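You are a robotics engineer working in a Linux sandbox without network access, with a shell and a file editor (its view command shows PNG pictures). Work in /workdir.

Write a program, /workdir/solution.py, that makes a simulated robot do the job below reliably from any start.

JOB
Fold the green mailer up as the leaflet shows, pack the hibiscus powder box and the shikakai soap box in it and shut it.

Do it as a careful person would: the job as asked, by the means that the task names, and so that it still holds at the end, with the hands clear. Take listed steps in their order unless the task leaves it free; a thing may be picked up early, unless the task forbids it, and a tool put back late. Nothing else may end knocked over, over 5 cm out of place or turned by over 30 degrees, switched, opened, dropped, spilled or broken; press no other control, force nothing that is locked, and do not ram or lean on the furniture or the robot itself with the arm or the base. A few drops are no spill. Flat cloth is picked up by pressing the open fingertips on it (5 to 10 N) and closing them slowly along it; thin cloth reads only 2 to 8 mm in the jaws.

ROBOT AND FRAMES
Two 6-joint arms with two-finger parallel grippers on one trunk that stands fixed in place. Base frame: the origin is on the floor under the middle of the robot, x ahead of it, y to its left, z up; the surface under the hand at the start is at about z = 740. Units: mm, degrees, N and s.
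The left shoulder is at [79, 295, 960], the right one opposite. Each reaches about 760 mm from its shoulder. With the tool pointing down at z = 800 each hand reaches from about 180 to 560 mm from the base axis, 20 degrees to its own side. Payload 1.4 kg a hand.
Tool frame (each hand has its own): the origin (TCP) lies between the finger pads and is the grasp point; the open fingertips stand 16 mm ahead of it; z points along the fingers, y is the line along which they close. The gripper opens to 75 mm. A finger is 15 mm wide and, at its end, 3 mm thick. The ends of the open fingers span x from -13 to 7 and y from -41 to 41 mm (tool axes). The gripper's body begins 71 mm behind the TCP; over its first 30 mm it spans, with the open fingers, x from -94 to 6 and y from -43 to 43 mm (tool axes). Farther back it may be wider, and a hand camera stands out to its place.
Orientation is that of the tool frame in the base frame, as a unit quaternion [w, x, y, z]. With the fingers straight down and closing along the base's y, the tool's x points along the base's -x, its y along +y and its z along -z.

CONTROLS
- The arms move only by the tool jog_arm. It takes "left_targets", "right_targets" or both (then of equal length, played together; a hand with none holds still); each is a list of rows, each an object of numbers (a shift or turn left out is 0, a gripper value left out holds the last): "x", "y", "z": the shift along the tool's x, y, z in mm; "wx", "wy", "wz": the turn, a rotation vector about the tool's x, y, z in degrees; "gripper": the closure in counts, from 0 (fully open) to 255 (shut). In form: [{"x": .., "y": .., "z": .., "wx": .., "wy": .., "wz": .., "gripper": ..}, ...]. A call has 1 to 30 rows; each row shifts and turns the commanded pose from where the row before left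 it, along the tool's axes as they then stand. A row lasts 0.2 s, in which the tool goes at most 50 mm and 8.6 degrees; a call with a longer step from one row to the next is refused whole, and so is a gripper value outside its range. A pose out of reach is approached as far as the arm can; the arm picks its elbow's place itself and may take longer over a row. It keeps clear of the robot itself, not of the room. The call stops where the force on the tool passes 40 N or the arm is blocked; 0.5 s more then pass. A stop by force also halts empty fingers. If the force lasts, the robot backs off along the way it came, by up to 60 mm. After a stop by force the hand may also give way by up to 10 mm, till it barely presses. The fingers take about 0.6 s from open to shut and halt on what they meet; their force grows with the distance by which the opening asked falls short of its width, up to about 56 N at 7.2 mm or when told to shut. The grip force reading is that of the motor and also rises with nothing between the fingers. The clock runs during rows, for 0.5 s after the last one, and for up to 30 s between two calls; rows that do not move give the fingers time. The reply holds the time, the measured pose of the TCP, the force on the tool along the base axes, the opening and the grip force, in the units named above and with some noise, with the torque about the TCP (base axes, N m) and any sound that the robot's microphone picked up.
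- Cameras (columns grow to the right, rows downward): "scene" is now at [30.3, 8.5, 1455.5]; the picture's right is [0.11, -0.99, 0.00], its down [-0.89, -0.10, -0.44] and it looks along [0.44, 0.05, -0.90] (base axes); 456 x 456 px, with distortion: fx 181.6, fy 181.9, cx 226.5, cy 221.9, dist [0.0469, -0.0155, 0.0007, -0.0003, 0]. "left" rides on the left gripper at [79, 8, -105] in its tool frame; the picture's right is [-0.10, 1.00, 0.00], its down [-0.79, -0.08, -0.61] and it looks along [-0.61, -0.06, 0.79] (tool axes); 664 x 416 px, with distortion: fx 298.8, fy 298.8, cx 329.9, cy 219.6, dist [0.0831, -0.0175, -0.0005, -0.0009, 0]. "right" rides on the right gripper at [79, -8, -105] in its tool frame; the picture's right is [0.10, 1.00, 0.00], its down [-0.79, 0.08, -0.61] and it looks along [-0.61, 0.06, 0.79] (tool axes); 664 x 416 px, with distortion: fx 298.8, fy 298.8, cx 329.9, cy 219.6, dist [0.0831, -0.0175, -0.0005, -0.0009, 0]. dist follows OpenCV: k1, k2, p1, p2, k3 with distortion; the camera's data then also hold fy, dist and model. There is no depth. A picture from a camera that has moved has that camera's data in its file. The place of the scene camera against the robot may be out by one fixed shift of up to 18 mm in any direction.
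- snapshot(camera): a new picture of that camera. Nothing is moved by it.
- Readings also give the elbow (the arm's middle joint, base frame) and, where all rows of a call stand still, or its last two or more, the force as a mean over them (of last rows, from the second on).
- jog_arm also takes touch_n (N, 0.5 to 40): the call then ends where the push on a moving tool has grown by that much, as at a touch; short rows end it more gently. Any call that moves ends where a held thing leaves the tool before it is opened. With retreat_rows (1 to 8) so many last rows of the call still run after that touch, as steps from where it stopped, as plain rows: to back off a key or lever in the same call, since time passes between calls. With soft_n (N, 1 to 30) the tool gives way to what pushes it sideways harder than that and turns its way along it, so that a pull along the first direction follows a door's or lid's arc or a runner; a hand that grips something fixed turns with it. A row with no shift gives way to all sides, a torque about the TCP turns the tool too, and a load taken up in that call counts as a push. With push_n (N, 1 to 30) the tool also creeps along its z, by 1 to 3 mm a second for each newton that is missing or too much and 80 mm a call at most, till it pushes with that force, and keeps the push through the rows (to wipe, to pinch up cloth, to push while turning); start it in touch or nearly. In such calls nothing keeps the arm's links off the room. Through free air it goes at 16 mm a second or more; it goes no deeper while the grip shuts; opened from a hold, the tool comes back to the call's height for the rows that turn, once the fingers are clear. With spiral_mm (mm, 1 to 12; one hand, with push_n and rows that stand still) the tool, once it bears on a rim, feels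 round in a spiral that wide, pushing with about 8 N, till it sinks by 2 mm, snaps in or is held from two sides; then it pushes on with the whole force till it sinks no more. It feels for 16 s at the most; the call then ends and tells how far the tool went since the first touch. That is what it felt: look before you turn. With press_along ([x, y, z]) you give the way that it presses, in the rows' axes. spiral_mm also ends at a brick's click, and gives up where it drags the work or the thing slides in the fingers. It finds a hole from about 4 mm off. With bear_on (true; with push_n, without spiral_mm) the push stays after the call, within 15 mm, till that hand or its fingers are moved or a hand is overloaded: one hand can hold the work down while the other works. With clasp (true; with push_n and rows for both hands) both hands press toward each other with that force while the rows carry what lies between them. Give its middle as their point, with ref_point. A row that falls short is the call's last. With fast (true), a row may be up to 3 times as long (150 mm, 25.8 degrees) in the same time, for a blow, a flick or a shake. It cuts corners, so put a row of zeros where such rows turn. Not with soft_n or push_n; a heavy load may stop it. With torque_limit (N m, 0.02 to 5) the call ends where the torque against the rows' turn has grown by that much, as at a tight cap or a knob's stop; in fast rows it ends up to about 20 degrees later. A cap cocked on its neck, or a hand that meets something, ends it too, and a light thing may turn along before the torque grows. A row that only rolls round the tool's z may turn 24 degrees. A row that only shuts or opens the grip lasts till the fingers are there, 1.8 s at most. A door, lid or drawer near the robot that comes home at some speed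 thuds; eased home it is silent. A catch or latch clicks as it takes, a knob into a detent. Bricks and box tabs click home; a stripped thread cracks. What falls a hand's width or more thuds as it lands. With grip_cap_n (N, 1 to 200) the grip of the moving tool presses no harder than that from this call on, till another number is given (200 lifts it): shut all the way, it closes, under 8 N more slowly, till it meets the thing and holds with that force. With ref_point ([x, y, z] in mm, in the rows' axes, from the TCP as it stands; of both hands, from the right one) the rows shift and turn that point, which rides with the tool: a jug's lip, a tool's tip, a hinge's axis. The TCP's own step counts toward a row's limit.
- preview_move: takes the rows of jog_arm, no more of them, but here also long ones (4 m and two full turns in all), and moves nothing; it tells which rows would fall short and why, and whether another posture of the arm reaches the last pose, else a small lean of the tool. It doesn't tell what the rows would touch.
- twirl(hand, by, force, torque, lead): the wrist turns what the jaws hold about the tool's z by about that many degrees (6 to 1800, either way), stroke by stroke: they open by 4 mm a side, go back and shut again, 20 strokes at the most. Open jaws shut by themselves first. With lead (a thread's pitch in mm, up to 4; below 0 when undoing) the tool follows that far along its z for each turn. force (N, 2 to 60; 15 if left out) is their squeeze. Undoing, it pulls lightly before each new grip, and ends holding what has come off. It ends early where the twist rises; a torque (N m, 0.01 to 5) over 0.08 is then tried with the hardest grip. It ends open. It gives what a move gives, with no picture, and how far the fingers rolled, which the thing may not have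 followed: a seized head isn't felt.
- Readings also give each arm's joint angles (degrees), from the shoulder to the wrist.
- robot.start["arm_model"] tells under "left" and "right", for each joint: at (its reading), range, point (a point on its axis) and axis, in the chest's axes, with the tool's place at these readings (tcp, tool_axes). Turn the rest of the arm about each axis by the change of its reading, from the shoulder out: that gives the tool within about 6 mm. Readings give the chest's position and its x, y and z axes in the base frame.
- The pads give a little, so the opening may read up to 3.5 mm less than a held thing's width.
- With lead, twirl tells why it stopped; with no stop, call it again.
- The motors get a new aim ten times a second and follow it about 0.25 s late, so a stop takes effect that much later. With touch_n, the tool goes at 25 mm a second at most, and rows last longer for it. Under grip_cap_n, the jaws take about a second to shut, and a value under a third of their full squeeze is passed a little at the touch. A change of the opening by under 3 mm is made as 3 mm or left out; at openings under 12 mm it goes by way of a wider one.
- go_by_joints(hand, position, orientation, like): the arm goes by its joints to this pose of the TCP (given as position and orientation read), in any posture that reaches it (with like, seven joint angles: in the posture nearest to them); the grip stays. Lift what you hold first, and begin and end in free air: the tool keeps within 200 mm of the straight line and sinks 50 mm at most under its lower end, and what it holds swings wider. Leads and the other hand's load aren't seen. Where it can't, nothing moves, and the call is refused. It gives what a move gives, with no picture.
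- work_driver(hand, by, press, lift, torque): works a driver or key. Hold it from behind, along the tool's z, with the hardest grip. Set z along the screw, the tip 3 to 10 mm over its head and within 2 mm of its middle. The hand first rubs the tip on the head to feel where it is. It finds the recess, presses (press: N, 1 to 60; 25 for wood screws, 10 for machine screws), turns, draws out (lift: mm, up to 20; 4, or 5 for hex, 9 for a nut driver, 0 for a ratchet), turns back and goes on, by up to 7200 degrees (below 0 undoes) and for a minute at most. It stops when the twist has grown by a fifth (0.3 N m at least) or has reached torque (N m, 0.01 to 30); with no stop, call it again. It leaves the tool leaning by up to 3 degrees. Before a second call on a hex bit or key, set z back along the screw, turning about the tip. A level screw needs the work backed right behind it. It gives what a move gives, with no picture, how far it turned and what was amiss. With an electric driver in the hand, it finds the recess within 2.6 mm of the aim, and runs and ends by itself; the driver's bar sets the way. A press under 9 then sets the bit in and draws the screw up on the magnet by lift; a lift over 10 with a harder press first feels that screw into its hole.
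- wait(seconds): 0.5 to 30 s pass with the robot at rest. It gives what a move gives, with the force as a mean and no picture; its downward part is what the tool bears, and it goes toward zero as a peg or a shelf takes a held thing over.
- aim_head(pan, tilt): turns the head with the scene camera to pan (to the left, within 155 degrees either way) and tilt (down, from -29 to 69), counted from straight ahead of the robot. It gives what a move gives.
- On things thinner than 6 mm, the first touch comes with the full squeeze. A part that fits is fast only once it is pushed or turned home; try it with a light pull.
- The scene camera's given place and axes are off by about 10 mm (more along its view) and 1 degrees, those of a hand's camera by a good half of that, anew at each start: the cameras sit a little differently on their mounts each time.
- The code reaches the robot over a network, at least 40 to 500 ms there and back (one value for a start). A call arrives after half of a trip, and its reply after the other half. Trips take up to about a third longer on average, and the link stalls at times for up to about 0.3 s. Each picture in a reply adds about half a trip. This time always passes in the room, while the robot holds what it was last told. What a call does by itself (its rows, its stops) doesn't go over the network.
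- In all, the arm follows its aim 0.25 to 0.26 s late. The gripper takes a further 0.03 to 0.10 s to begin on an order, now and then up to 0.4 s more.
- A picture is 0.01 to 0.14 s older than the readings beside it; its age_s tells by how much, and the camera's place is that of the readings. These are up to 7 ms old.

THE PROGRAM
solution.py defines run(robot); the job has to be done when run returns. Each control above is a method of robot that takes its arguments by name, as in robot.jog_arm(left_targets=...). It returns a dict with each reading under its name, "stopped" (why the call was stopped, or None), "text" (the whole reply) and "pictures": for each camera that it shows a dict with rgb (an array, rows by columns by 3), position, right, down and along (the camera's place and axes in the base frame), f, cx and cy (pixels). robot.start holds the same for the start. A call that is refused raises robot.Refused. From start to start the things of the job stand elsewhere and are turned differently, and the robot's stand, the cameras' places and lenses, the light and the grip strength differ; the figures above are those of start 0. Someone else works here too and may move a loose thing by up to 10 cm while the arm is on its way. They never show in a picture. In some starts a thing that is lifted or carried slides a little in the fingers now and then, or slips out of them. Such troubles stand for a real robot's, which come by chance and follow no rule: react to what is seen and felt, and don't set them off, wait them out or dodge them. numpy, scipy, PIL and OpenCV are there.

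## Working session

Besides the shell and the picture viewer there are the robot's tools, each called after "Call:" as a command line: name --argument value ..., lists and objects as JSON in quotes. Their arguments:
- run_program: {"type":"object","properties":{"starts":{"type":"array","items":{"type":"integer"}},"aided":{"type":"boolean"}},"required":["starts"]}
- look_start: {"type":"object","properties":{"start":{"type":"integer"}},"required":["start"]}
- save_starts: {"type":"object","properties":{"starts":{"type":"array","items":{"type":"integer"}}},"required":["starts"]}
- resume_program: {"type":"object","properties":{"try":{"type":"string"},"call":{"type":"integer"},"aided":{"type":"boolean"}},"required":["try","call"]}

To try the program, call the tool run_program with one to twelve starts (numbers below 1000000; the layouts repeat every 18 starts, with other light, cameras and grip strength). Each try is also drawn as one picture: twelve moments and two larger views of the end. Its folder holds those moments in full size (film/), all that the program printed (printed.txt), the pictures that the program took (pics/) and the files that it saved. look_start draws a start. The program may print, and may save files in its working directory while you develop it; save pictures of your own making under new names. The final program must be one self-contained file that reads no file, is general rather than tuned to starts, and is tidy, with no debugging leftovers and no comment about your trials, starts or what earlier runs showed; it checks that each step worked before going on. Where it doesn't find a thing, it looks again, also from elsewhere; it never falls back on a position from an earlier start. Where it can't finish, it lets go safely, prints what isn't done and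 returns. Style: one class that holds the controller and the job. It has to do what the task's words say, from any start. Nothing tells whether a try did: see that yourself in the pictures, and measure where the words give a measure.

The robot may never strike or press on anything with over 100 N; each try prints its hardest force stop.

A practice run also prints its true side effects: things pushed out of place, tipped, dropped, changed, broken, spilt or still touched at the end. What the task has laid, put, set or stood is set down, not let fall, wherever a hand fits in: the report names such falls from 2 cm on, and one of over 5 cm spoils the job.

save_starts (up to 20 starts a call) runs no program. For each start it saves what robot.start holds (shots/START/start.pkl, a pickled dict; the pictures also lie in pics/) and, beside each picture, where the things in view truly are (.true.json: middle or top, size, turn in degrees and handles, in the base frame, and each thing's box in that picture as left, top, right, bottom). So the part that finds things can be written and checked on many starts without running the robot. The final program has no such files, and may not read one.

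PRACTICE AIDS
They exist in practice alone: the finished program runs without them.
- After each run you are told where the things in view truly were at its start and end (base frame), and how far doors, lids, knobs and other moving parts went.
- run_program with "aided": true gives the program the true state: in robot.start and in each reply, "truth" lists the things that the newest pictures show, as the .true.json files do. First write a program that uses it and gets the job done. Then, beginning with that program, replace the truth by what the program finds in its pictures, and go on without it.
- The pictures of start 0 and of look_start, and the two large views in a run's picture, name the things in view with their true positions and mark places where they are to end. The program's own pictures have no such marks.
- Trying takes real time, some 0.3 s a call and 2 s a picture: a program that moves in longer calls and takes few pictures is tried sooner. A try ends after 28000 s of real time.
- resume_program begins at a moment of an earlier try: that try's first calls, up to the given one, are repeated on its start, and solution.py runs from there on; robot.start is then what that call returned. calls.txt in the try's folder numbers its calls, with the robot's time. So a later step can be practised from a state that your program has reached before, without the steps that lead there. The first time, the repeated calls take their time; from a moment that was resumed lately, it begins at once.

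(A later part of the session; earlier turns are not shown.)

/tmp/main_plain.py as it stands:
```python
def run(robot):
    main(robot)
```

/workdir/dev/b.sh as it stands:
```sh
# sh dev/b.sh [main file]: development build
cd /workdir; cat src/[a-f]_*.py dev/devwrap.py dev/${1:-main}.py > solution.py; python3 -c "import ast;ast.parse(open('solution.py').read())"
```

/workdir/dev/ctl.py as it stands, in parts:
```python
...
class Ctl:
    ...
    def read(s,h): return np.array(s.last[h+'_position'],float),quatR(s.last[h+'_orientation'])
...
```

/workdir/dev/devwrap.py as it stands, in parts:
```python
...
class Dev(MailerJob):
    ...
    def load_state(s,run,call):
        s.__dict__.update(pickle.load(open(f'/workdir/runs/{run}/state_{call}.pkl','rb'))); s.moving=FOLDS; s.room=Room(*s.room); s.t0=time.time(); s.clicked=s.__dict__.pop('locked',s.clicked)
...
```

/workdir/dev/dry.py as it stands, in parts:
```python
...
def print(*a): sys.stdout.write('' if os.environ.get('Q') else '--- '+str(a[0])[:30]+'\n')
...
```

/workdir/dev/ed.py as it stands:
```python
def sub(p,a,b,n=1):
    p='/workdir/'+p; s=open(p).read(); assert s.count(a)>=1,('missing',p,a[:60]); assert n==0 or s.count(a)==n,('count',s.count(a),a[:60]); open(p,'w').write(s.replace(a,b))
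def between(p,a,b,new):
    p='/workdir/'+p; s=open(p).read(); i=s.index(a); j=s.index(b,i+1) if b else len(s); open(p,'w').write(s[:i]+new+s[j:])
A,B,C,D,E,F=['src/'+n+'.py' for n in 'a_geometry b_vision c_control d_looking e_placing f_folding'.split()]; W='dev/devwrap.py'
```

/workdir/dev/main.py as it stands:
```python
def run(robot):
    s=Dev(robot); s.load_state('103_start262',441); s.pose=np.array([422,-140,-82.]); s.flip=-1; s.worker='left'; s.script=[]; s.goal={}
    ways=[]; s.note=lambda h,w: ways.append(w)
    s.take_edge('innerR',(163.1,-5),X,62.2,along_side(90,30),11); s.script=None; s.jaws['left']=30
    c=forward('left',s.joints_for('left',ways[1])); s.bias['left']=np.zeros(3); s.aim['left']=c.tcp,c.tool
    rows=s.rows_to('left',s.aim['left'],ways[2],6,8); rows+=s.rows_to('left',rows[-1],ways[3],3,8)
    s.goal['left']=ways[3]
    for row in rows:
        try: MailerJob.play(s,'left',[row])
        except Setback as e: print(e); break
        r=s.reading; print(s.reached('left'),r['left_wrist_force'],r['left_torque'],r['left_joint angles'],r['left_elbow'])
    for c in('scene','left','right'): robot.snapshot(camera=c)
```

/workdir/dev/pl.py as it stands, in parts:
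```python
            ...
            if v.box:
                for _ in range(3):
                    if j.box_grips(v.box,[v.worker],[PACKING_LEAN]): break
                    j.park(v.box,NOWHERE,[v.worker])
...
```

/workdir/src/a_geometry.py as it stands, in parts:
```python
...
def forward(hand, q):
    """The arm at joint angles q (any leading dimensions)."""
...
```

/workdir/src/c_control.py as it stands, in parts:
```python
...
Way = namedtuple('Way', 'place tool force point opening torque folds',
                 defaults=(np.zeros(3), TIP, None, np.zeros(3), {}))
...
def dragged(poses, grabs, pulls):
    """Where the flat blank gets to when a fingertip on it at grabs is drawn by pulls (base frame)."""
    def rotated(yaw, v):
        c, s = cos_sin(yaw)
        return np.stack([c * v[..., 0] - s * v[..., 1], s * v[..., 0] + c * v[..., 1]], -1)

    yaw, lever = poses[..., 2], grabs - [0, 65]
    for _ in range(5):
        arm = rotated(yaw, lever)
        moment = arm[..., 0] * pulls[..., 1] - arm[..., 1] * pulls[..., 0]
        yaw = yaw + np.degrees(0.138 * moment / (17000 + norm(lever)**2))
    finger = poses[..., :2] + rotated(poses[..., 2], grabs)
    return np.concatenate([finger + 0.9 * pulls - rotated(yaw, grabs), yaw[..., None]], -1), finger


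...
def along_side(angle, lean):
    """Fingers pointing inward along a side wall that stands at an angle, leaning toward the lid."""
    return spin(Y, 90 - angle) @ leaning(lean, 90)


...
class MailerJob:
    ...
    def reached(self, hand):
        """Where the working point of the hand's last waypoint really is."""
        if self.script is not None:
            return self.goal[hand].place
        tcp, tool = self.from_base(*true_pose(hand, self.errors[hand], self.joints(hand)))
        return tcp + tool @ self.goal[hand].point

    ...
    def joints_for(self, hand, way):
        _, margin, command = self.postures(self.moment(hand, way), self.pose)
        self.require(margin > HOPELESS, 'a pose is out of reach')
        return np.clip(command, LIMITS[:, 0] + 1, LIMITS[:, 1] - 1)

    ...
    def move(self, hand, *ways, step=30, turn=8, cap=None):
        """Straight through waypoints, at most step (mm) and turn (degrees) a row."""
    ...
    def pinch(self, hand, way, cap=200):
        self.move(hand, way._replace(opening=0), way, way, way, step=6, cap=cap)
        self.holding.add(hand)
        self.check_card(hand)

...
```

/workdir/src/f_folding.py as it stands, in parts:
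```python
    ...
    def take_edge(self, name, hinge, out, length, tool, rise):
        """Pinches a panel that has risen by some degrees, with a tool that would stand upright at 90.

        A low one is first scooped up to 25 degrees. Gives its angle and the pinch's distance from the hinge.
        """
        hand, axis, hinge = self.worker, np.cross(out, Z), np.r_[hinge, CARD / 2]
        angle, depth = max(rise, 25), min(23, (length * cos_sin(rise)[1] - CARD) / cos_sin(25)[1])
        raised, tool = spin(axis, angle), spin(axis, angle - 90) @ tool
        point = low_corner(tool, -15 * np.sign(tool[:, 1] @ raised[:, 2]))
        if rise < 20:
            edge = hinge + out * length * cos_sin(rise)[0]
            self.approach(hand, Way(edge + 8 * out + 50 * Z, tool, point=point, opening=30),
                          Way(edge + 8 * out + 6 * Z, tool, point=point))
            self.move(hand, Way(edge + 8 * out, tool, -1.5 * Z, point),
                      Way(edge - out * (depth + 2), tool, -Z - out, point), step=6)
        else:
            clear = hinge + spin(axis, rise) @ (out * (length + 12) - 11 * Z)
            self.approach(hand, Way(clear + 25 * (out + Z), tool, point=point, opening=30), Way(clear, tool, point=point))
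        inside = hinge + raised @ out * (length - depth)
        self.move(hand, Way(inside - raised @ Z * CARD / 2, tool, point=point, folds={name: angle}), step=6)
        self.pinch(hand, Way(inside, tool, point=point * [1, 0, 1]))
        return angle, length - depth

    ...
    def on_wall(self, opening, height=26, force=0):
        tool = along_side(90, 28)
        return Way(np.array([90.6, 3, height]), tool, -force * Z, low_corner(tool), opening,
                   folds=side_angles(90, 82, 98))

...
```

Call:
resume_program --try "103_start262" --call 475 --aided true

```text
start 262: the program crashed; ended at 1230 s after 0 calls; force stops 0; side effects: hair mailer front is still touched; picture: runs/104_start262/film.png
truly, at the start (base frame, mm): green mailer middle [458.0, -79.0, 741.0], turned -144.0 degrees; hibiscus powder box middle [381.0, 92.0, 749.0], turned 30.0 degrees; green mailer inside top [460.0, -82.0, 743.0], turned -144.0 degrees; shikakai soap box middle [479.0, 154.0, 749.0], turned 81.0 degrees; folded uniform shorts middle [378.0, -617.0, 763.0], turned -90.0 degrees; folded uniform shorts middle [366.0, -627.0, 747.0], turned -91.0 degrees; green mailer front wall middle [406.0, -8.0, 741.0], turned to 0.0 degrees (shut 90.0, open 0.0); green mailer left front ear middle [500.0, 59.0, 741.0], turned to -0.0 degrees (shut 90.0, open 0.0); green mailer right front ear middle [314.0, -77.0, 741.0], turned to -0.0 degrees (shut 90.0, open 0.0); green mailer left outer wall middle [559.0, -5.0, 741.0], turned to -0.0 degrees (shut 90.0, open 0.0); uniform shorts middle [624.0, -551.0, 767.0], its own corners (two of the hem, then the upper outer ends) [[659.0, -548.0, 746.0], [671.0, -545.0, 753.0], [639.0, -610.0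, 745.0], [529.0, -568.0, 747.0]], the middle of its top edge [564.0, -652.0, 749.0], 34% lying open; green mailer left wall top middle [587.0, 15.0, 741.0], turned to 0.0 degrees (shut 90.0, open 0.0); green mailer right lid wing middle [476.0, -282.0, 741.0], turned to 0.0 degrees (shut 90.0, open 0.0); washing tray middle [623.0, -565.0, 762.0], turned -90.0 degrees; green mailer left inner wall middle [615.0, 35.0, 741.0], turned to 0.0 degrees (shut 90.0, open 0.0); green mailer right outer wall middle [357.0, -153.0, 741.0], turned to -0.0 degrees (shut 90.0, open 0.0)
truly, at the end (base frame, mm): green mailer middle [408.0, -136.0, 742.0], turned -81.0 degrees; hibiscus powder box middle [540.0, 301.0, 749.0], turned -19.0 degrees; green mailer inside top [412.0, -135.0, 743.0], turned -81.0 degrees; shikakai soap box middle [479.0, 154.0, 749.0], turned 81.0 degrees; green mailer right front ear middle [390.0, -230.0, 772.0], turned to 89.5 degrees (shut 90.0, open 0.0); green mailer left inner wall middle [380.0, 55.0, 748.0], turned to 12.3 degrees (shut 90.0, open 0.0); green mailer front wall middle [352.0, -144.0, 773.0], turned to 89.2 degrees (shut 90.0, open 0.0); green mailer right inner wall middle [421.0, -221.0, 775.0], turned to 102.0 degrees (shut 90.0, open 0.0); green mailer right wall top middle [422.0, -225.0, 805.0], turned to 77.1 degrees (shut 90.0, open 0.0); green mailer right outer wall middle [422.0, -228.0, 773.0], turned to 89.7 degrees (shut 90.0, open 0.0); green mailer left wall top middle [385.0, 22.0, 742.0], turned to -0.7 degrees (shut 90.0, open 0.0); green mailer right back ear middle [454.0, -220.0, 773.0], turned to 89.5 degrees (shut 90.0, open 0.0); green mailer left outer wall middle [390.0, -12.0, 742.0], turned to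 0.1 degrees (shut 90.0, open 0.0); green mailer back wall middle [465.0, -127.0, 773.0], turned to 87.8 degrees (shut 90.0, open 0.0); green mailer left front ear middle [364.0, -53.0, 772.0], turned to 92.3 degrees (shut 90.0, open 0.0); green mailer right lid wing middle [484.0, -231.0, 860.0], turned to 0.6 degrees (shut 90.0, open 0.0)
truly, parts that move: green mailer front wall turns from 90 (shut) to 0 (open) degrees: 0 at the start, 0 to 146.5 on the way, 89.2 at the end; green mailer left front ear turns from 90 (shut) to 0 (open) degrees: -0 at the start, -23.5 to 154.5 on the way, 92.3 at the end; green mailer right front ear turns from 90 (shut) to 0 (open) degrees: -0 at the start, -23.5 to 159.3 on the way, 89.5 at the end; green mailer left outer wall turns from 90 (shut) to 0 (open) degrees: -0 at the start, -0.1 to 0.9 on the way, 0.1 at the end; green mailer left wall top turns from 90 (shut) to 0 (open) degrees: 0 at the start, -0.7 to 1.1 on the way, -0.7 at the end; green mailer right lid wing turns from 90 (shut) to 0 (open) degrees: 0 at the start, 0 to 3 on the way, 0.6 at the end; green mailer left inner wall turns from 90 (shut) to 0 (open) degrees: 0 at the start, 0 to 31 on the way, 12.3 at the end; green mailer right outer wall turns from 90 (shut) to 0 (open) degrees: -0 at the start, -0.3 to 90.5 on the way, 89.7 at the end
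Traceback (most recent call last):
  File "solution.py", line 2628, in run
    s.take_edge('innerR',(163.1,-5),X,62.2,along_side(90,30),11); s.script=None; s.jaws['left']=30
    ~~~~~~~~~~~^^^^^^^^^^^^^^^^^^^^^^^^^^^^^^^^^^^^^^^^^^^^^^^^^
  File "solution.py", line 2615, in f
    return getattr(MailerJob,n)(s,*a,**k)
           ~~~~~~~~~~~~~~~~~~~~^^^^^^^^^^
  File "solution.py", line 2028, in take_edge
    self.approach(hand, Way(edge + 8 * out + 50 * Z, tool, point=point, opening=30),
    ~~~~~~~~~~~~~^^^^^^^^^^^^^^^^^^^^^^^^^^^^^^^^^^^^^^^^^^^^^^^^^^^^^^^^^^^^^^^^^^^
  File "solution.py", line 1218, in approach
    self.settle(hand)
    ~~~~~~~~~~~^^^^^^
  File "solution.py", line 1088, in settle
    miss = self.goal[hand].place - self.reached(hand)
           ~~~~~~~~~^^^^^^
KeyError: 'left'
```

```bash
cd /workdir; sed -i 's/s.note=lambda h,w: ways.append(w)/s.note=lambda h,w: (ways.append(w),s.goal.update({h:w}))/' dev/main.py; sh dev/b.sh
```

```text
(no output)
```

Call:
resume_program --try "103_start262" --call 475 --aided true

```text
start 262: the program ran to its end; ended at 1245 s after 18 calls; force stops 0; side effects: hair mailer front is still touched; picture: runs/105_start262/film.png
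truly, at the start (base frame, mm): green mailer middle [458.0, -79.0, 741.0], turned -144.0 degrees; hibiscus powder box middle [381.0, 92.0, 749.0], turned 30.0 degrees; green mailer inside top [460.0, -82.0, 743.0], turned -144.0 degrees; shikakai soap box middle [479.0, 154.0, 749.0], turned 81.0 degrees; folded uniform shorts middle [378.0, -617.0, 763.0], turned -90.0 degrees; folded uniform shorts middle [366.0, -627.0, 747.0], turned -91.0 degrees; green mailer front wall middle [406.0, -8.0, 741.0], turned to 0.0 degrees (shut 90.0, open 0.0); green mailer left front ear middle [500.0, 59.0, 741.0], turned to -0.0 degrees (shut 90.0, open 0.0); green mailer right front ear middle [314.0, -77.0, 741.0], turned to -0.0 degrees (shut 90.0, open 0.0); green mailer left outer wall middle [559.0, -5.0, 741.0], turned to -0.0 degrees (shut 90.0, open 0.0); uniform shorts middle [624.0, -551.0, 767.0], its own corners (two of the hem, then the upper outer ends) [[659.0, -548.0, 746.0], [671.0, -545.0, 753.0], [639.0, -610.0, 745.0], [529.0, -568.0, 747.0]], the middle of its top edge [564.0, -652.0, 749.0], 34% lying open; green mailer left wall top middle [587.0, 15.0, 741.0], turned to 0.0 degrees (shut 90.0, open 0.0); green mailer right lid wing middle [476.0, -282.0, 741.0], turned to 0.0 degrees (shut 90.0, open 0.0); washing tray middle [623.0, -565.0, 762.0], turned -90.0 degrees; green mailer left inner wall middle [615.0, 35.0, 741.0], turned to 0.0 degrees (shut 90.0, open 0.0); green mailer right outer wall middle [357.0, -153.0, 741.0], turned to -0.0 degrees (shut 90.0, open 0.0)
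truly, at the end (base frame, mm): green mailer middle [408.0, -136.0, 742.0], turned -82.0 degrees; hibiscus powder box middle [540.0, 301.0, 749.0], turned -19.0 degrees; green mailer inside top [412.0, -135.0, 743.0], turned -82.0 degrees; shikakai soap box middle [479.0, 154.0, 749.0], turned 81.0 degrees; green mailer left inner wall middle [380.0, 55.0, 748.0], turned to 12.4 degrees (shut 90.0, open 0.0); green mailer front wall middle [352.0, -144.0, 773.0], turned to 89.2 degrees (shut 90.0, open 0.0); green mailer left wall top middle [385.0, 22.0, 742.0], turned to -0.5 degrees (shut 90.0, open 0.0); green mailer right inner wall middle [421.0, -221.0, 775.0], turned to 102.1 degrees (shut 90.0, open 0.0); green mailer right wall top middle [422.0, -225.0, 805.0], turned to 77.1 degrees (shut 90.0, open 0.0); green mailer right outer wall middle [422.0, -228.0, 773.0], turned to 89.7 degrees (shut 90.0, open 0.0); green mailer left outer wall middle [390.0, -12.0, 742.0], turned to 0.1 degrees (shut 90.0, open 0.0); green mailer left front ear middle [364.0, -53.0, 772.0], turned to 92.3 degrees (shut 90.0, open 0.0); green mailer left back ear middle [427.0, -41.0, 773.0], turned to 88.0 degrees (shut 90.0, open 0.0); green mailer back wall middle [465.0, -127.0, 773.0], turned to 87.9 degrees (shut 90.0, open 0.0); green mailer right lid wing middle [484.0, -231.0, 860.0], turned to 0.6 degrees (shut 90.0, open 0.0); green mailer lid middle [468.0, -127.0, 860.0], turned to 0.1 degrees (shut 90.0, open 0.0)
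truly, parts that move: green mailer front wall turns from 90 (shut) to 0 (open) degrees: 0 at the start, 0 to 89.2 on the way, 89.2 at the end; green mailer left front ear turns from 90 (shut) to 0 (open) degrees: -0 at the start, -0 to 92.3 on the way, 92.3 at the end; green mailer right front ear turns from 90 (shut) to 0 (open) degrees: -0 at the start, -0 to -0 on the way, -0 at the end; green mailer left outer wall turns from 90 (shut) to 0 (open) degrees: -0 at the start, -0 to 0.1 on the way, 0.1 at the end; green mailer left wall top turns from 90 (shut) to 0 (open) degrees: 0 at the start, -0.7 to 0 on the way, -0.5 at the end; green mailer right lid wing turns from 90 (shut) to 0 (open) degrees: 0 at the start, 0 to 0.6 on the way, 0.6 at the end; green mailer left inner wall turns from 90 (shut) to 0 (open) degrees: 0 at the start, 0 to 12.4 on the way, 12.4 at the end; green mailer right outer wall turns from 90 (shut) to 0 (open) degrees: -0 at the start, -0 to 89.7 on the way, 89.7 at the end
[234.4  -8.1   2.1] [0.1, -0.5, -1.0] [0.01, 0.05, 0.06] [13.2, 54.7, 0.0, 147.3, -79.9, 57.0, 62.4] [289.0, 246.0, 1112.0]
[234.6  -8.    2. ] [-1.9, 0.7, 1.1] [0.03, 0.01, 0.02] [13.0, 54.8, 0.0, 147.1, -79.7, 56.6, 62.1] [290.1, 246.9, 1111.9]
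[234.3  -8.5   1.5] [-1.4, 0.5, 9.0] [0.12, 0.23, 0.12] [12.9, 55.1, 0.0, 146.9, -79.8, 56.3, 62.7] [290.9, 247.0, 1110.8]
[233.5  -8.8   1.8] [-2.5, 3.8, 7.4] [0.13, 0.2, 0.03] [13.0, 55.1, 0.0, 146.9, -79.8, 56.4, 62.9] [290.0, 247.0, 1110.9]
[233.1  -8.2   1.5] [-2.1, 6.3, 6.5] [0.06, 0.23, -0.05] [13.2, 55.1, 0.0, 146.9, -79.8, 56.9, 63.3] [289.9, 246.2, 1111.1]
[232.5  -8.1   1.3] [-1.6, 9.2, 11.6] [0.18, 0.39, -0.06] [13.4, 55.2, 0.0, 146.9, -79.9, 57.4, 63.9] [289.9, 244.9, 1110.9]
[231.7  -7.5   1.4] [-2.9, 10.9, 10.9] [0.22, 0.4, -0.01] [13.6, 55.1, 0.0, 146.9, -79.9, 57.9, 64.6] [290.0, 244.1, 1110.9]
[227.8  -6.6   1.8] [-1.5, 2.7, 2.6] [-0.03, 0.07, 0.07] [14.4, 55.1, 0.0, 146.5, -79.9, 58.5, 64.2] [289.0, 241.0, 1111.0]
[216.4  -7.    3.1] [0.5, -0.2, 2.3] [-0.05, 0.04, -0.04] [16.4, 55.1, 0.0, 145.5, -79.9, 59.6, 64.2] [286.8, 233.0, 1110.8]
[214.4  -7.2   1.9] [0.5, 3.5, 6.7] [0.17, 0.17, -0.05] [16.8, 55.4, 0.0, 145.3, -80.0, 60.0, 64.4] [287.1, 231.0, 1110.2]
[214.2  -6.9   1.8] [0.0, 3.9, 6.3] [0.07, 0.21, -0.09] [16.9, 55.4, 0.0, 145.2, -80.1, 60.3, 64.7] [287.1, 231.0, 1110.2]
[211.7  -6.7   2.1] [-0.8, 1.5, 2.9] [-0.02, 0.02, -0.02] [17.3, 55.4, 0.0, 145.0, -80.0, 60.5, 65.0] [287.0, 229.0, 1110.0]
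[205.5  -6.9   3.2] [0.7, 1.1, 1.0] [-0.05, -0.02, -0.01] [18.4, 55.4, 0.0, 144.4, -80.1, 61.2, 65.0] [284.9, 225.1, 1110.0]
[205.1  -7.3   1.9] [-1.2, 3.8, 3.2] [0.02, 0.07, -0.03] [18.5, 55.7, 0.0, 144.3, -80.1, 61.3, 65.2] [285.9, 224.9, 1108.8]
[203.   -6.8   1.8] [-1.5, 2.9, 3.5] [0.06, 0.06, -0.04] [18.9, 55.7, 0.0, 144.1, -80.1, 61.9, 65.4] [284.9, 223.0, 1108.8]
```

```bash
cd /workdir; cat > /tmp/e7.py <<'EOF'
exec(open('/workdir/dev/ed.py').read())
sub(F,'''            self.move(hand, Way(edge + 8 * out, tool, -1.5 * Z, point),
                      Way(edge - out * (depth + 2), tool, -Z - out, point), step=6)
''','''            self.move(hand, Way(edge + 8 * out, tool, -1.5 * Z, point), Way(edge - 5 * out, tool, -Z - out, point),
                      *[Way(edge - out * inward + 3 * Z, tool, -out, point) for inward in (6, 7, depth + 2)], step=6)
''')
sub(F,'''        A low one is first scooped up to 25 degrees. Gives its angle and the pinch's distance from the hinge.
''','''        A low one is first scooped up to 25 degrees; once under its edge the finger leaves the table,
        where it would dig in. Gives the panel's angle and the pinch's distance from the hinge.
''')
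EOF
python3 /tmp/e7.py; cat > dev/main.py <<'EOF'
def run(robot):
    s=Dev(robot); s.load_state('103_start262',441); s.pose=np.array([422,-140,-82.]); s.flip=-1; s.worker='left'; s.script=[]; s.goal={}
    ways=[]; s.note=lambda h,w: (ways.append(w),s.goal.update({h:w}))
    s.take_edge('innerR',(163.1,-5),X,62.2,along_side(90,30),11); s.script=None; s.jaws['left']=30; del s.note
    c=forward('left',s.joints_for('left',ways[1])); s.bias['left']=np.zeros(3); s.aim['left']=c.tcp,c.tool
    for part in (ways[2:7],ways[7:8]):
        s.move('left',*part,step=6)
        r=s.reading; print(s.goal['left'].place,s.reached('left'),r['left_wrist_force'],r['left_torque'],s.tang.get('innerL'))
    s.pinch('left',ways[8]._replace(opening=None)); print(s.reading['left_opening'],s.tang.get('innerL'))
EOF
sh dev/b.sh
```

```text
(no output)
```

Call:
resume_program --try "103_start262" --call 475 --aided true

```text
start 262: the program ran to its end; ended at 1236 s after 3 calls; force stops 0; side effects: hair mailer front is still touched; hair mailer left inner is still touched; picture: runs/106_start262/film.png
truly, at the start (base frame, mm): green mailer middle [458.0, -79.0, 741.0], turned -144.0 degrees; hibiscus powder box middle [381.0, 92.0, 749.0], turned 30.0 degrees; green mailer inside top [460.0, -82.0, 743.0], turned -144.0 degrees; shikakai soap box middle [479.0, 154.0, 749.0], turned 81.0 degrees; folded uniform shorts middle [378.0, -617.0, 763.0], turned -90.0 degrees; folded uniform shorts middle [366.0, -627.0, 747.0], turned -91.0 degrees; green mailer front wall middle [406.0, -8.0, 741.0], turned to 0.0 degrees (shut 90.0, open 0.0); green mailer left front ear middle [500.0, 59.0, 741.0], turned to -0.0 degrees (shut 90.0, open 0.0); green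 mailer right front ear middle [314.0, -77.0, 741.0], turned to -0.0 degrees (shut 90.0, open 0.0); green mailer left outer wall middle [559.0, -5.0, 741.0], turned to -0.0 degrees (shut 90.0, open 0.0); uniform shorts middle [624.0, -551.0, 767.0], its own corners (two of the hem, then the upper outer ends) [[659.0, -548.0, 746.0], [671.0, -545.0, 753.0], [639.0, -610.0, 745.0], [529.0, -568.0, 747.0]], the middle of its top edge [564.0, -652.0, 749.0], 34% lying open; green mailer left wall top middle [587.0, 15.0, 741.0], turned to 0.0 degrees (shut 90.0, open 0.0); green mailer right lid wing middle [476.0, -282.0, 741.0], turned to 0.0 degrees (shut 90.0, open 0.0); washing tray middle [623.0, -565.0, 762.0], turned -90.0 degrees; green mailer left inner wall middle [615.0, 35.0, 741.0], turned to 0.0 degrees (shut 90.0, open 0.0); green mailer right outer wall middle [357.0, -153.0, 741.0], turned to -0.0 degrees (shut 90.0, open 0.0)
truly, at the end (base frame, mm): green mailer middle [409.0, -136.0, 742.0], turned -82.0 degrees; hibiscus powder box middle [540.0, 301.0, 749.0], turned -19.0 degrees; green mailer inside top [413.0, -135.0, 743.0], turned -82.0 degrees; shikakai soap box middle [479.0, 154.0, 749.0], turned 81.0 degrees; green mailer left inner wall middle [380.0, 53.0, 760.0], turned to 18.0 degrees (shut 90.0, open 0.0); green mailer front wall middle [352.0, -144.0, 773.0], turned to 89.6 degrees (shut 90.0, open 0.0); green mailer left wall top middle [385.0, 22.0, 746.0], turned to 3.4 degrees (shut 90.0, open 0.0); green mailer right inner wall middle [421.0, -222.0, 775.0], turned to 102.1 degrees (shut 90.0, open 0.0); green mailer right wall top middle [421.0, -225.0, 806.0], turned to 77.1 degrees (shut 90.0, open 0.0); green mailer right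 outer wall middle [422.0, -229.0, 774.0], turned to 89.7 degrees (shut 90.0, open 0.0); green mailer left outer wall middle [390.0, -12.0, 744.0], turned to 3.6 degrees (shut 90.0, open 0.0); green mailer left front ear middle [364.0, -53.0, 772.0], turned to 92.3 degrees (shut 90.0, open 0.0); green mailer back wall middle [465.0, -128.0, 774.0], turned to 87.9 degrees (shut 90.0, open 0.0); green mailer left back ear middle [427.0, -42.0, 773.0], turned to 88.0 degrees (shut 90.0, open 0.0); green mailer right lid wing middle [483.0, -232.0, 861.0], turned to 0.6 degrees (shut 90.0, open 0.0); green mailer lid middle [468.0, -127.0, 860.0], turned to 0.1 degrees (shut 90.0, open 0.0)
truly, parts that move: green mailer front wall turns from 90 (shut) to 0 (open) degrees: 0 at the start, 0 to 89.6 on the way, 89.6 at the end; green mailer left front ear turns from 90 (shut) to 0 (open) degrees: -0 at the start, -0 to 92.3 on the way, 92.3 at the end; green mailer right front ear turns from 90 (shut) to 0 (open) degrees: -0 at the start, -0 to -0 on the way, -0 at the end; green mailer left outer wall turns from 90 (shut) to 0 (open) degrees: -0 at the start, -0 to 3.6 on the way, 3.6 at the end; green mailer left wall top turns from 90 (shut) to 0 (open) degrees: 0 at the start, -0.7 to 3.4 on the way, 3.4 at the end; green mailer right lid wing turns from 90 (shut) to 0 (open) degrees: 0 at the start, 0 to 0.6 on the way, 0.6 at the end; green mailer left inner wall turns from 90 (shut) to 0 (open) degrees: 0 at the start, 0 to 18 on the way, 18 at the end; green mailer right outer wall turns from 90 (shut) to 0 (open) degrees: -0 at the start, -0 to 89.7 on the way, 89.7 at the end
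[200.5  -5.    4.3] [201.3  -8.9   4.5] [0.4, 2.2, 1.1] [0.01, -0.01, -0.01] 13.9
[200.4  -5.   17.2] [201.4  -7.2  14.6] [0.3, 0.2, -2.3] [-0.02, 0.01, -0.04] 14.2
1.9 18.0
```

```bash
cd /workdir; python3 - <<'EOF'
exec(open('/workdir/dev/ed.py').read())
sub(F,'''            for _ in range(3):
                self.move(hand, *[on_wall(0)] * 8, cap=200)''','''            for _ in range(5):
                self.move(hand, *[on_wall(0)] * 8, cap=200)''')
EOF
cp /tmp/main_plain.py dev/main.py; sh dev/b.sh; python3 dev/pl.py runs/103_start251/state_693.pkl "lid is not shut" 2>&1 | tail -5
```

```text
  lid is not shu 466,-17,292 lee 14 in -99; 1s
```

Call:
run_program --starts '[251,300,301,302,303,304,305,306,307,308,309,310]' --aided true

```text
start 251: the program ran to its end; ended at 1942 s after 793 calls; force stops 0; side effects: none; picture: runs/107_start251/film.png
truly, at the start (base frame, mm): green mailer middle [475.0, -77.0, 741.0], turned 177.0 degrees; hibiscus powder box middle [591.0, 160.0, 749.0], turned 160.0 degrees; green mailer inside top [474.0, -81.0, 743.0], turned 177.0 degrees; shikakai soap box middle [363.0, 224.0, 749.0], turned 93.0 degrees; green mailer right wall top middle [315.0, -68.0, 741.0], turned to 0.0 degrees (shut 90.0, open 0.0); green mailer right outer wall middle [350.0, -70.0, 741.0], turned to -0.0 degrees (shut 90.0, open 0.0); green mailer right inner wall middle [281.0, -66.0, 741.0], turned to 0.0 degrees (shut 90.0, open 0.0); green mailer right back ear middle [355.0, -157.0, 741.0], turned to 0.0 degrees (shut 90.0, open 0.0); green mailer right front ear middle [365.0, 16.0, 741.0], turned to -0.0 degrees (shut 90.0, open 0.0); green mailer right lid wing middle [360.0, -246.0, 741.0], turned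 to 0.0 degrees (shut 90.0, open 0.0); green mailer back wall middle [470.0, -165.0, 741.0], turned to -0.0 degrees (shut 90.0, open 0.0); green mailer front wall middle [479.0, 11.0, 741.0], turned to 0.0 degrees (shut 90.0, open 0.0); green mailer lid middle [465.0, -251.0, 741.0], turned to -0.0 degrees (shut 90.0, open 0.0); green mailer tuck flap middle [460.0, -334.0, 741.0], turned to -0.0 degrees (shut 90.0, open 0.0); green mailer left back ear middle [585.0, -170.0, 741.0], turned to 0.0 degrees (shut 90.0, open 0.0); green mailer left outer wall middle [599.0, -84.0, 741.0], turned to -0.0 degrees (shut 90.0, open 0.0)
truly, at the end (base frame, mm): green mailer left wall top middle [427.0, 61.0, 805.0], turned to 80.5 degrees (shut 90.0, open 0.0); green mailer right front ear middle [457.0, -120.0, 772.0], turned to 89.5 degrees (shut 90.0, open 0.0); green mailer right wall top middle [487.0, -110.0, 805.0], turned to 80.4 degrees (shut 90.0, open 0.0); green mailer left outer wall middle [426.0, 64.0, 773.0], turned to 89.6 degrees (shut 90.0, open 0.0); green mailer left inner wall middle [428.0, 57.0, 775.0], turned to 98.7 degrees (shut 90.0, open 0.0); green mailer front wall middle [403.0, -43.0, 773.0], turned to 89.3 degrees (shut 90.0, open 0.0); green mailer left lid wing middle [431.0, 52.0, 779.0], turned to 93.8 degrees (shut 90.0, open 0.0); green mailer tuck flap middle [406.0, -42.0, 772.0], turned to 88.3 degrees (shut 90.0, open 0.0); green mailer right lid wing middle [485.0, -100.0, 779.0], turned to 93.2 degrees (shut 90.0, open 0.0); green mailer right outer wall middle [488.0, -113.0, 773.0], turned to 89.6 degrees (shut 90.0, open 0.0); green mailer right inner wall middle [486.0, -106.0, 775.0], turned to 98.9 degrees (shut 90.0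, open 0.0); green mailer lid middle [457.0, -24.0, 802.0], turned to 91.2 degrees (shut 90.0, open 0.0); folded uniform shorts middle [378.0, -617.0, 763.0], turned -90.0 degrees
truly, parts that move: green mailer right wall top turns from 90 (shut) to 0 (open) degrees: 0 at the start, -2.3 to 94.9 on the way, 80.4 at the end; green mailer right outer wall turns from 90 (shut) to 0 (open) degrees: -0 at the start, -0.3 to 90.5 on the way, 89.6 at the end; green mailer right inner wall turns from 90 (shut) to 0 (open) degrees: 0 at the start, 0 to 107.9 on the way, 98.9 at the end; green mailer right back ear turns from 90 (shut) to 0 (open) degrees: 0 at the start, -18 to 145.5 on the way, 89.5 at the end; green mailer right front ear turns from 90 (shut) to 0 (open) degrees: -0 at the start, -21.1 to 160.4 on the way, 89.5 at the end; green mailer right lid wing turns from 90 (shut) to 0 (open) degrees: 0 at the start, 0 to 156.1 on the way, 93.2 at the end; green mailer back wall turns from 90 (shut) to 0 (open) degrees: -0 at the start, -0.1 to 91.3 on the way, 91.1 at the end; green mailer front wall turns from 90 (shut) to 0 (open) degrees: 0 at the start, 0 to 145.6 on the way, 89.3 at the end

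start 300: the program ran to its end; ended at 2095 s after 879 calls; force stops 0; side effects: none; picture: runs/107_start300/film.png
truly, at the start (base frame, mm): green mailer middle [317.0, -98.0, 741.0], turned -108.0 degrees; hibiscus powder box middle [682.0, 15.0, 749.0], turned -136.0 degrees; green mailer inside top [321.0, -99.0, 743.0], turned -108.0 degrees; shikakai soap box middle [516.0, 36.0, 749.0], turned 60.0 degrees; green mailer right back ear middle [364.0, -234.0, 741.0], turned to 0.0 degrees (shut 90.0, open 0.0); green mailer back wall middle [401.0, -125.0, 741.0], turned to -0.0 degrees (shut 90.0, open 0.0); green mailer left inner wall middle [377.0, 87.0, 741.0], turned to 0.0 degrees (shut 90.0, open 0.0); green mailer right outer wall middle [279.0, -217.0, 741.0], turned to -0.0 degrees (shut 90.0, open 0.0); green mailer left wall top middle [367.0, 54.0, 741.0], turned to 0.0 degrees (shut 90.0, open 0.0); green mailer left front ear middle [270.0, 38.0, 741.0], turned to -0.0 degrees (shut 90.0, open 0.0); green mailer left outer wall middle [356.0, 21.0, 741.0], turned to -0.0 degrees (shut 90.0, open 0.0); green mailer right wall top middle [268.0, -250.0, 741.0], turned to 0.0 degrees (shut 90.0, open 0.0); green mailer right lid wing middle [451.0, -252.0, 741.0], turned to 0.0 degrees (shut 90.0, open 0.0); green mailer lid middle [483.0, -152.0, 741.0], turned to -0.0 degrees (shut 90.0, open 0.0); green mailer right inner wall middle [257.0, -283.0, 741.0], turned to 0.0 degrees (shut 90.0, open 0.0); green mailer right front ear middle [199.0, -181.0, 741.0], turned to -0.0 degrees (shut 90.0, open 0.0)
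truly, at the end (base frame, mm): green mailer middle [462.0, 4.0, 741.0], turned -62.0 degrees; green mailer left wall top middle [419.0, 84.0, 805.0], turned to 81.3 degrees (shut 90.0, open 0.0); green mailer left outer wall middle [418.0, 87.0, 773.0], turned to 89.6 degrees (shut 90.0, open 0.0); green mailer left inner wall middle [421.0, 80.0, 775.0], turned to 98.0 degrees (shut 90.0, open 0.0); green mailer left lid wing middle [424.0, 76.0, 779.0], turned to 92.5 degrees (shut 90.0, open 0.0); green mailer right front ear middle [476.0, -91.0, 772.0], turned to 89.5 degrees (shut 90.0, open 0.0); green mailer front wall middle [411.0, -23.0, 773.0], turned to 89.2 degrees (shut 90.0, open 0.0); green mailer right wall top middle [504.0, -76.0, 805.0], turned to 80.0 degrees (shut 90.0, open 0.0); green mailer tuck flap middle [414.0, -21.0, 772.0], turned to 88.4 degrees (shut 90.0, open 0.0); green mailer right lid wing middle [500.0, -67.0, 779.0], turned to 91.9 degrees (shut 90.0, open 0.0); green mailer right outer wall middle [505.0, -79.0, 773.0], turned to 89.6 degrees (shut 90.0, open 0.0); green mailer right inner wall middle [502.0, -72.0, 775.0], turned to 99.2 degrees (shut 90.0, open 0.0); green mailer lid middle [462.0, 4.0, 802.0], turned to 91.2 degrees (shut 90.0, open 0.0); mailer leaflet middle [607.0, -418.0, 873.0], turned -133.0 degrees; uniform shorts middle [122.0, -619.0, 767.0], its own corners (two of the hem, then the upper outer ends) [[149.0, -641.0, 746.0], [159.0, -648.0, 753.0], [91.0, -671.0, 745.0], [43.0, -564.0, 747.0]], the middle of its top edge [8.0, -647.0, 749.0], 34% lying open
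truly, parts that move: green mailer right back ear turns from 90 (shut) to 0 (open) degrees: 0 at the start, -17.2 to 141.2 on the way, 89.5 at the end; green mailer back wall turns from 90 (shut) to 0 (open) degrees: -0 at the start, -0.1 to 92.4 on the way, 91.2 at the end; green mailer left inner wall turns from 90 (shut) to 0 (open) degrees: 0 at the start, 0 to 112 on the way, 98 at the end; green mailer right outer wall turns from 90 (shut) to 0 (open) degrees: -0 at the start, -0.4 to 90.5 on the way, 89.6 at the end; green mailer left wall top turns from 90 (shut) to 0 (open) degrees: 0 at the start, -3.2 to 98.8 on the way, 81.3 at the end; green mailer left front ear turns from 90 (shut) to 0 (open) degrees: -0 at the start, -20.4 to 157.5 on the way, 89.5 at the end; green mailer left outer wall turns from 90 (shut) to 0 (open) degrees: -0 at the start, -0.1 to 90.3 on the way, 89.6 at the end; green mailer right wall top turns from 90 (shut) to 0 (open) degrees: 0 at the start, -2.2 to 95 on the way, 80 at the end

start 301: the program ran to its end; ended at 2108 s after 846 calls; force stops 0; side effects: none; picture: runs/107_start301/film.png
truly, at the start (base frame, mm): green mailer middle [409.0, -35.0, 741.0], turned -80.0 degrees; hibiscus powder box middle [502.0, 205.0, 749.0], turned 17.0 degrees; green mailer inside top [413.0, -35.0, 743.0], turned -80.0 degrees; shikakai soap box middle [372.0, 252.0, 749.0], turned -177.0 degrees; green mailer left inner wall middle [376.0, 156.0, 741.0], turned to 0.0 degrees (shut 90.0, open 0.0); folded uniform shorts middle [378.0, -617.0, 763.0], turned -90.0 degrees; green mailer left wall top middle [382.0, 122.0, 741.0], turned to 0.0 degrees (shut 90.0, open 0.0); folded uniform shorts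 middle [366.0, -627.0, 747.0], turned -91.0 degrees; green mailer left outer wall middle [388.0, 88.0, 741.0], turned to -0.0 degrees (shut 90.0, open 0.0); green mailer left front ear middle [304.0, 63.0, 741.0], turned to -0.0 degrees (shut 90.0, open 0.0); green mailer left back ear middle [475.0, 93.0, 741.0], turned to 0.0 degrees (shut 90.0, open 0.0); uniform shorts middle [624.0, -551.0, 767.0], its own corners (two of the hem, then the upper outer ends) [[659.0, -548.0, 746.0], [671.0, -545.0, 753.0], [639.0, -610.0, 745.0], [529.0, -568.0, 747.0]], the middle of its top edge [564.0, -652.0, 749.0], 34% lying open; green mailer right inner wall middle [442.0, -227.0, 741.0], turned to 0.0 degrees (shut 90.0, open 0.0); washing tray middle [623.0, -565.0, 762.0], turned -90.0 degrees; green mailer left lid wing middle [563.0, 98.0, 741.0], turned to 0.0 degrees (shut 90.0, open 0.0); green mailer front wall middle [323.0, -50.0, 741.0], turned to 0.0 degrees (shut 90.0, open 0.0)
truly, at the end (base frame, mm): green mailer right wall top middle [412.0, -63.0, 805.0], turned to 80.4 degrees (shut 90.0, open 0.0); green mailer left wall top middle [467.0, 109.0, 805.0], turned to 80.3 degrees (shut 90.0, open 0.0); green mailer right outer wall middle [411.0, -66.0, 773.0], turned to 89.6 degrees (shut 90.0, open 0.0); green mailer right inner wall middle [413.0, -59.0, 775.0], turned to 98.8 degrees (shut 90.0, open 0.0); green mailer right lid wing middle [416.0, -54.0, 779.0], turned to 92.9 degrees (shut 90.0, open 0.0); green mailer front wall middle [386.0, 41.0, 773.0], turned to 89.2 degrees (shut 90.0, open 0.0); green mailer left outer wall middle [468.0, 112.0, 773.0], turned to 89.6 degrees (shut 90.0, open 0.0); green mailer left lid wing middle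 [465.0, 99.0, 779.0], turned to 94.0 degrees (shut 90.0, open 0.0); green mailer tuck flap middle [389.0, 40.0, 772.0], turned to 88.4 degrees (shut 90.0, open 0.0); green mailer left inner wall middle [466.0, 105.0, 775.0], turned to 99.0 degrees (shut 90.0, open 0.0); green mailer lid middle [440.0, 23.0, 802.0], turned to 91.2 degrees (shut 90.0, open 0.0); folded uniform shorts middle [378.0, -617.0, 763.0], turned -90.0 degrees
truly, parts that move: green mailer left inner wall turns from 90 (shut) to 0 (open) degrees: 0 at the start, 0 to 111 on the way, 99 at the end; green mailer left wall top turns from 90 (shut) to 0 (open) degrees: 0 at the start, -2.5 to 99 on the way, 80.3 at the end; green mailer left outer wall turns from 90 (shut) to 0 (open) degrees: -0 at the start, -0.7 to 90.4 on the way, 89.6 at the end; green mailer left front ear turns from 90 (shut) to 0 (open) degrees: -0 at the start, -19.7 to 154.1 on the way, 89.5 at the end; green mailer left back ear turns from 90 (shut) to 0 (open) degrees: 0 at the start, -14.4 to 146.3 on the way, 89.5 at the end; green mailer right inner wall turns from 90 (shut) to 0 (open) degrees: 0 at the start, 0 to 111 on the way, 98.8 at the end; green mailer left lid wing turns from 90 (shut) to 0 (open) degrees: 0 at the start, 0 to 157.1 on the way, 94 at the end; green mailer front wall turns from 90 (shut) to 0 (open) degrees: 0 at the start, 0 to 145 on the way, 89.2 at the end

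start 302: the program ran to its end; ended at 2275 s after 822 calls; force stops 0; side effects: none; picture: runs/107_start302/film.png
truly, at the start (base frame, mm): green mailer middle [435.0, -46.0, 741.0], turned -114.0 degrees; hibiscus powder box middle [675.0, 173.0, 749.0], turned -32.0 degrees; green mailer inside top [438.0, -47.0, 743.0], turned -114.0 degrees; shikakai soap box middle [438.0, 260.0, 749.0], turned 25.0 degrees; green mailer right front ear middle [309.0, -116.0, 741.0], turned to -0.0 degrees (shut 90.0, open 0.0); green mailer front wall middle [354.0, -10.0, 741.0], turned to 0.0 degrees (shut 90.0, open 0.0); green mailer left front ear middle [401.0, 94.0, 741.0], turned to -0.0 degrees (shut 90.0, open 0.0); green mailer right outer wall middle [385.0, -160.0, 741.0], turned to -0.0 degrees (shut 90.0, open 0.0); green mailer right wall top middle [371.0, -192.0, 741.0], turned to 0.0 degrees (shut 90.0, open 0.0); green mailer right inner wall middle [357.0, -223.0, 741.0], turned to 0.0 degrees (shut 90.0, open 0.0); green mailer left wall top middle [499.0, 101.0, 741.0], turned to 0.0 degrees (shut 90.0, open 0.0); green mailer left inner wall middle [512.0, 132.0, 741.0], turned to 0.0 degrees (shut 90.0, open 0.0); green mailer left outer wall middle [485.0, 69.0, 741.0], turned to -0.0 degrees (shut 90.0, open 0.0); green mailer right back ear middle [468.0, -186.0, 741.0], turned to 0.0 degrees (shut 90.0, open 0.0); green mailer back wall middle [515.0, -81.0, 741.0], turned to -0.0 degrees (shut 90.0, open 0.0); green mailer left back ear middle [560.0, 25.0, 741.0], turned to 0.0 degrees (shut 90.0, open 0.0)
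truly, at the end (base frame, mm): green mailer left wall top middle [427.0, 64.0, 805.0], turned to 81.3 degrees (shut 90.0, open 0.0); green mailer left outer wall middle [425.0, 67.0, 773.0], turned to 89.6 degrees (shut 90.0, open 0.0); green mailer right front ear middle [465.0, -115.0, 772.0], turned to 89.5 degrees (shut 90.0, open 0.0); green mailer right wall top middle [494.0, -103.0, 805.0], turned to 80.4 degrees (shut 90.0, open 0.0); green mailer left inner wall middle [428.0, 61.0, 775.0], turned to 98.0 degrees (shut 90.0, open 0.0); green mailer left lid wing middle [431.0, 56.0, 779.0], turned to 92.8 degrees (shut 90.0, open 0.0); green mailer front wall middle [408.0, -41.0, 773.0], turned to 89.2 degrees (shut 90.0, open 0.0); green mailer tuck flap middle [410.0, -40.0, 772.0], turned to 88.4 degrees (shut 90.0, open 0.0); green mailer right lid wing middle [492.0, -94.0, 779.0], turned to 93.7 degrees (shut 90.0, open 0.0); green mailer right outer wall middle [496.0, -106.0, 773.0], turned to 89.6 degrees (shut 90.0, open 0.0); green mailer right inner wall middle [493.0, -100.0, 775.0], turned to 98.8 degrees (shut 90.0, open 0.0); green mailer lid middle [461.0, -19.0, 802.0], turned to 91.2 degrees (shut 90.0, open 0.0); folded uniform shorts middle [428.0, -567.0, 763.0], turned -90.0 degrees; folded uniform shorts middle [416.0, -576.0, 747.0], turned -91.0 degrees
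truly, parts that move: green mailer right front ear turns from 90 (shut) to 0 (open) degrees: -0 at the start, -19.7 to 167.4 on the way, 89.5 at the end; green mailer front wall turns from 90 (shut) to 0 (open) degrees: 0 at the start, 0 to 145.1 on the way, 89.2 at the end; green mailer left front ear turns from 90 (shut) to 0 (open) degrees: -0 at the start, -19.7 to 158.8 on the way, 89.5 at the end; green mailer right outer wall turns from 90 (shut) to 0 (open) degrees: -0 at the start, -0.6 to 90.5 on the way, 89.6 at the end; green mailer right wall top turns from 90 (shut) to 0 (open) degrees: 0 at the start, -2.6 to 97.4 on the way, 80.4 at the end; green mailer right inner wall turns from 90 (shut) to 0 (open) degrees: 0 at the start, 0 to 109.6 on the way, 98.8 at the end; green mailer left wall top turns from 90 (shut) to 0 (open) degrees: 0 at the start, -2.9 to 97.6 on the way, 81.3 at the end; green mailer left inner wall turns from 90 (shut) to 0 (open) degrees: 0 at the start, -0.1 to 105.2 on the way, 98 at the end

start 303: the program ran to its end; ended at 2154 s after 972 calls; force stops 0; side effects: none; picture: runs/107_start303/film.png
truly, at the start (base frame, mm): green mailer middle [303.0, -90.0, 741.0], turned -149.0 degrees; hibiscus powder box middle [582.0, 21.0, 749.0], turned 86.0 degrees; green mailer inside top [305.0, -93.0, 743.0], turned -149.0 degrees; shikakai soap box middle [508.0, 120.0, 749.0], turned 151.0 degrees; green mailer back wall middle [349.0, -165.0, 741.0], turned to -0.0 degrees (shut 90.0, open 0.0); green mailer right back ear middle [250.0, -224.0, 741.0], turned to 0.0 degrees (shut 90.0, open 0.0); green mailer right outer wall middle [197.0, -155.0, 741.0], turned to -0.0 degrees (shut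 90.0, open 0.0); green mailer right lid wing middle [305.0, -294.0, 741.0], turned to 0.0 degrees (shut 90.0, open 0.0); green mailer lid middle [394.0, -239.0, 741.0], turned to -0.0 degrees (shut 90.0, open 0.0); green mailer front wall middle [258.0, -15.0, 741.0], turned to 0.0 degrees (shut 90.0, open 0.0); green mailer left back ear middle [447.0, -104.0, 741.0], turned to 0.0 degrees (shut 90.0, open 0.0); green mailer left outer wall middle [410.0, -25.0, 741.0], turned to -0.0 degrees (shut 90.0, open 0.0); green mailer left lid wing middle [484.0, -184.0, 741.0], turned to 0.0 degrees (shut 90.0, open 0.0); green mailer tuck flap middle [437.0, -309.0, 741.0], turned to -0.0 degrees (shut 90.0, open 0.0); green mailer left front ear middle [356.0, 44.0, 741.0], turned to -0.0 degrees (shut 90.0, open 0.0); green mailer left wall top middle [440.0, -6.0, 741.0], turned to 0.0 degrees (shut 90.0, open 0.0)
truly, at the end (base frame, mm): green mailer right wall top middle [460.0, -138.0, 805.0], turned to 81.1 degrees (shut 90.0, open 0.0); green mailer right front ear middle [430.0, -148.0, 772.0], turned to 89.5 degrees (shut 90.0, open 0.0); green mailer front wall middle [377.0, -71.0, 773.0], turned to 89.2 degrees (shut 90.0, open 0.0); green mailer tuck flap middle [380.0, -70.0, 772.0], turned to 88.4 degrees (shut 90.0, open 0.0); green mailer right lid wing middle [458.0, -128.0, 779.0], turned to 93.8 degrees (shut 90.0, open 0.0); green mailer right outer wall middle [462.0, -141.0, 773.0], turned to 89.6 degrees (shut 90.0, open 0.0); green mailer right inner wall middle [459.0, -134.0, 775.0], turned to 98.1 degrees (shut 90.0, open 0.0); green mailer left wall top middle [401.0, 33.0, 805.0], turned to 81.7 degrees (shut 90.0, open 0.0); green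 mailer lid middle [431.0, -52.0, 802.0], turned to 91.2 degrees (shut 90.0, open 0.0); green mailer left outer wall middle [400.0, 36.0, 773.0], turned to 89.6 degrees (shut 90.0, open 0.0); green mailer left inner wall middle [402.0, 29.0, 775.0], turned to 97.6 degrees (shut 90.0, open 0.0); green mailer left lid wing middle [405.0, 24.0, 779.0], turned to 93.7 degrees (shut 90.0, open 0.0); green mailer back wall middle [483.0, -34.0, 773.0], turned to 91.2 degrees (shut 90.0, open 0.0); uniform shorts middle [122.0, -619.0, 767.0], its own corners (two of the hem, then the upper outer ends) [[149.0, -641.0, 746.0], [159.0, -648.0, 753.0], [91.0, -671.0, 745.0], [43.0, -564.0, 747.0]], the middle of its top edge [8.0, -647.0, 749.0], 34% lying open
truly, parts that move: green mailer back wall turns from 90 (shut) to 0 (open) degrees: -0 at the start, -0.1 to 92.4 on the way, 91.2 at the end; green mailer right back ear turns from 90 (shut) to 0 (open) degrees: 0 at the start, -20.5 to 144.5 on the way, 89.5 at the end; green mailer right outer wall turns from 90 (shut) to 0 (open) degrees: -0 at the start, -0.3 to 90.4 on the way, 89.6 at the end; green mailer right lid wing turns from 90 (shut) to 0 (open) degrees: 0 at the start, 0 to 157.1 on the way, 93.8 at the end; green mailer lid turns from 90 (shut) to 0 (open) degrees: -0 at the start, -2.1 to 91.2 on the way, 91.2 at the end; green mailer front wall turns from 90 (shut) to 0 (open) degrees: 0 at the start, 0 to 144.8 on the way, 89.2 at the end; green mailer left back ear turns from 90 (shut) to 0 (open) degrees: 0 at the start, -20.5 to 148.2 on the way, 89.5 at the end; green mailer left outer wall turns from 90 (shut) to 0 (open) degrees: -0 at the start, -0.1 to 90.4 on the way, 89.6 at the end

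start 304: the program ran to its end; ended at 2442 s after 1058 calls; force stops 2, the hardest at 40 N; side effects: none; picture: runs/107_start304/film.png
truly, at the start (base frame, mm): green mailer middle [314.0, -149.0, 741.0], turned 156.0 degrees; hibiscus powder box middle [501.0, 6.0, 749.0], turned -79.0 degrees; green mailer inside top [313.0, -153.0, 743.0], turned 156.0 degrees; shikakai soap box middle [533.0, 198.0, 749.0], turned -52.0 degrees; green mailer left outer wall middle [429.0, -199.0, 741.0], turned to -0.0 degrees (shut 90.0, open 0.0); green mailer back wall middle [279.0, -230.0, 741.0], turned to -0.0 degrees (shut 90.0, open 0.0); green mailer front wall middle [349.0, -68.0, 741.0], turned to 0.0 degrees (shut 90.0, open 0.0); green mailer left back ear middle [385.0, -274.0, 741.0], turned to 0.0 degrees (shut 90.0, open 0.0); green mailer left wall top middle [461.0, -213.0, 741.0], turned to 0.0 degrees (shut 90.0, open 0.0); green mailer left front ear middle [454.0, -115.0, 741.0], turned to -0.0 degrees (shut 90.0, open 0.0); green mailer left inner wall middle [492.0, -226.0, 741.0], turned to 0.0 degrees (shut 90.0, open 0.0); green mailer right outer wall middle [200.0, -99.0, 741.0], turned to -0.0 degrees (shut 90.0, open 0.0); green mailer lid middle [245.0, -309.0, 741.0], turned to -0.0 degrees (shut 90.0, open 0.0); green mailer left lid wing middle [341.0, -351.0, 741.0], turned to 0.0 degrees (shut 90.0, open 0.0); green mailer right back ear middle [174.0, -182.0, 741.0], turned to 0.0 degrees (shut 90.0, open 0.0); green mailer right front ear middle [243.0, -24.0, 741.0], turned to -0.0 degrees (shut 90.0, open 0.0)
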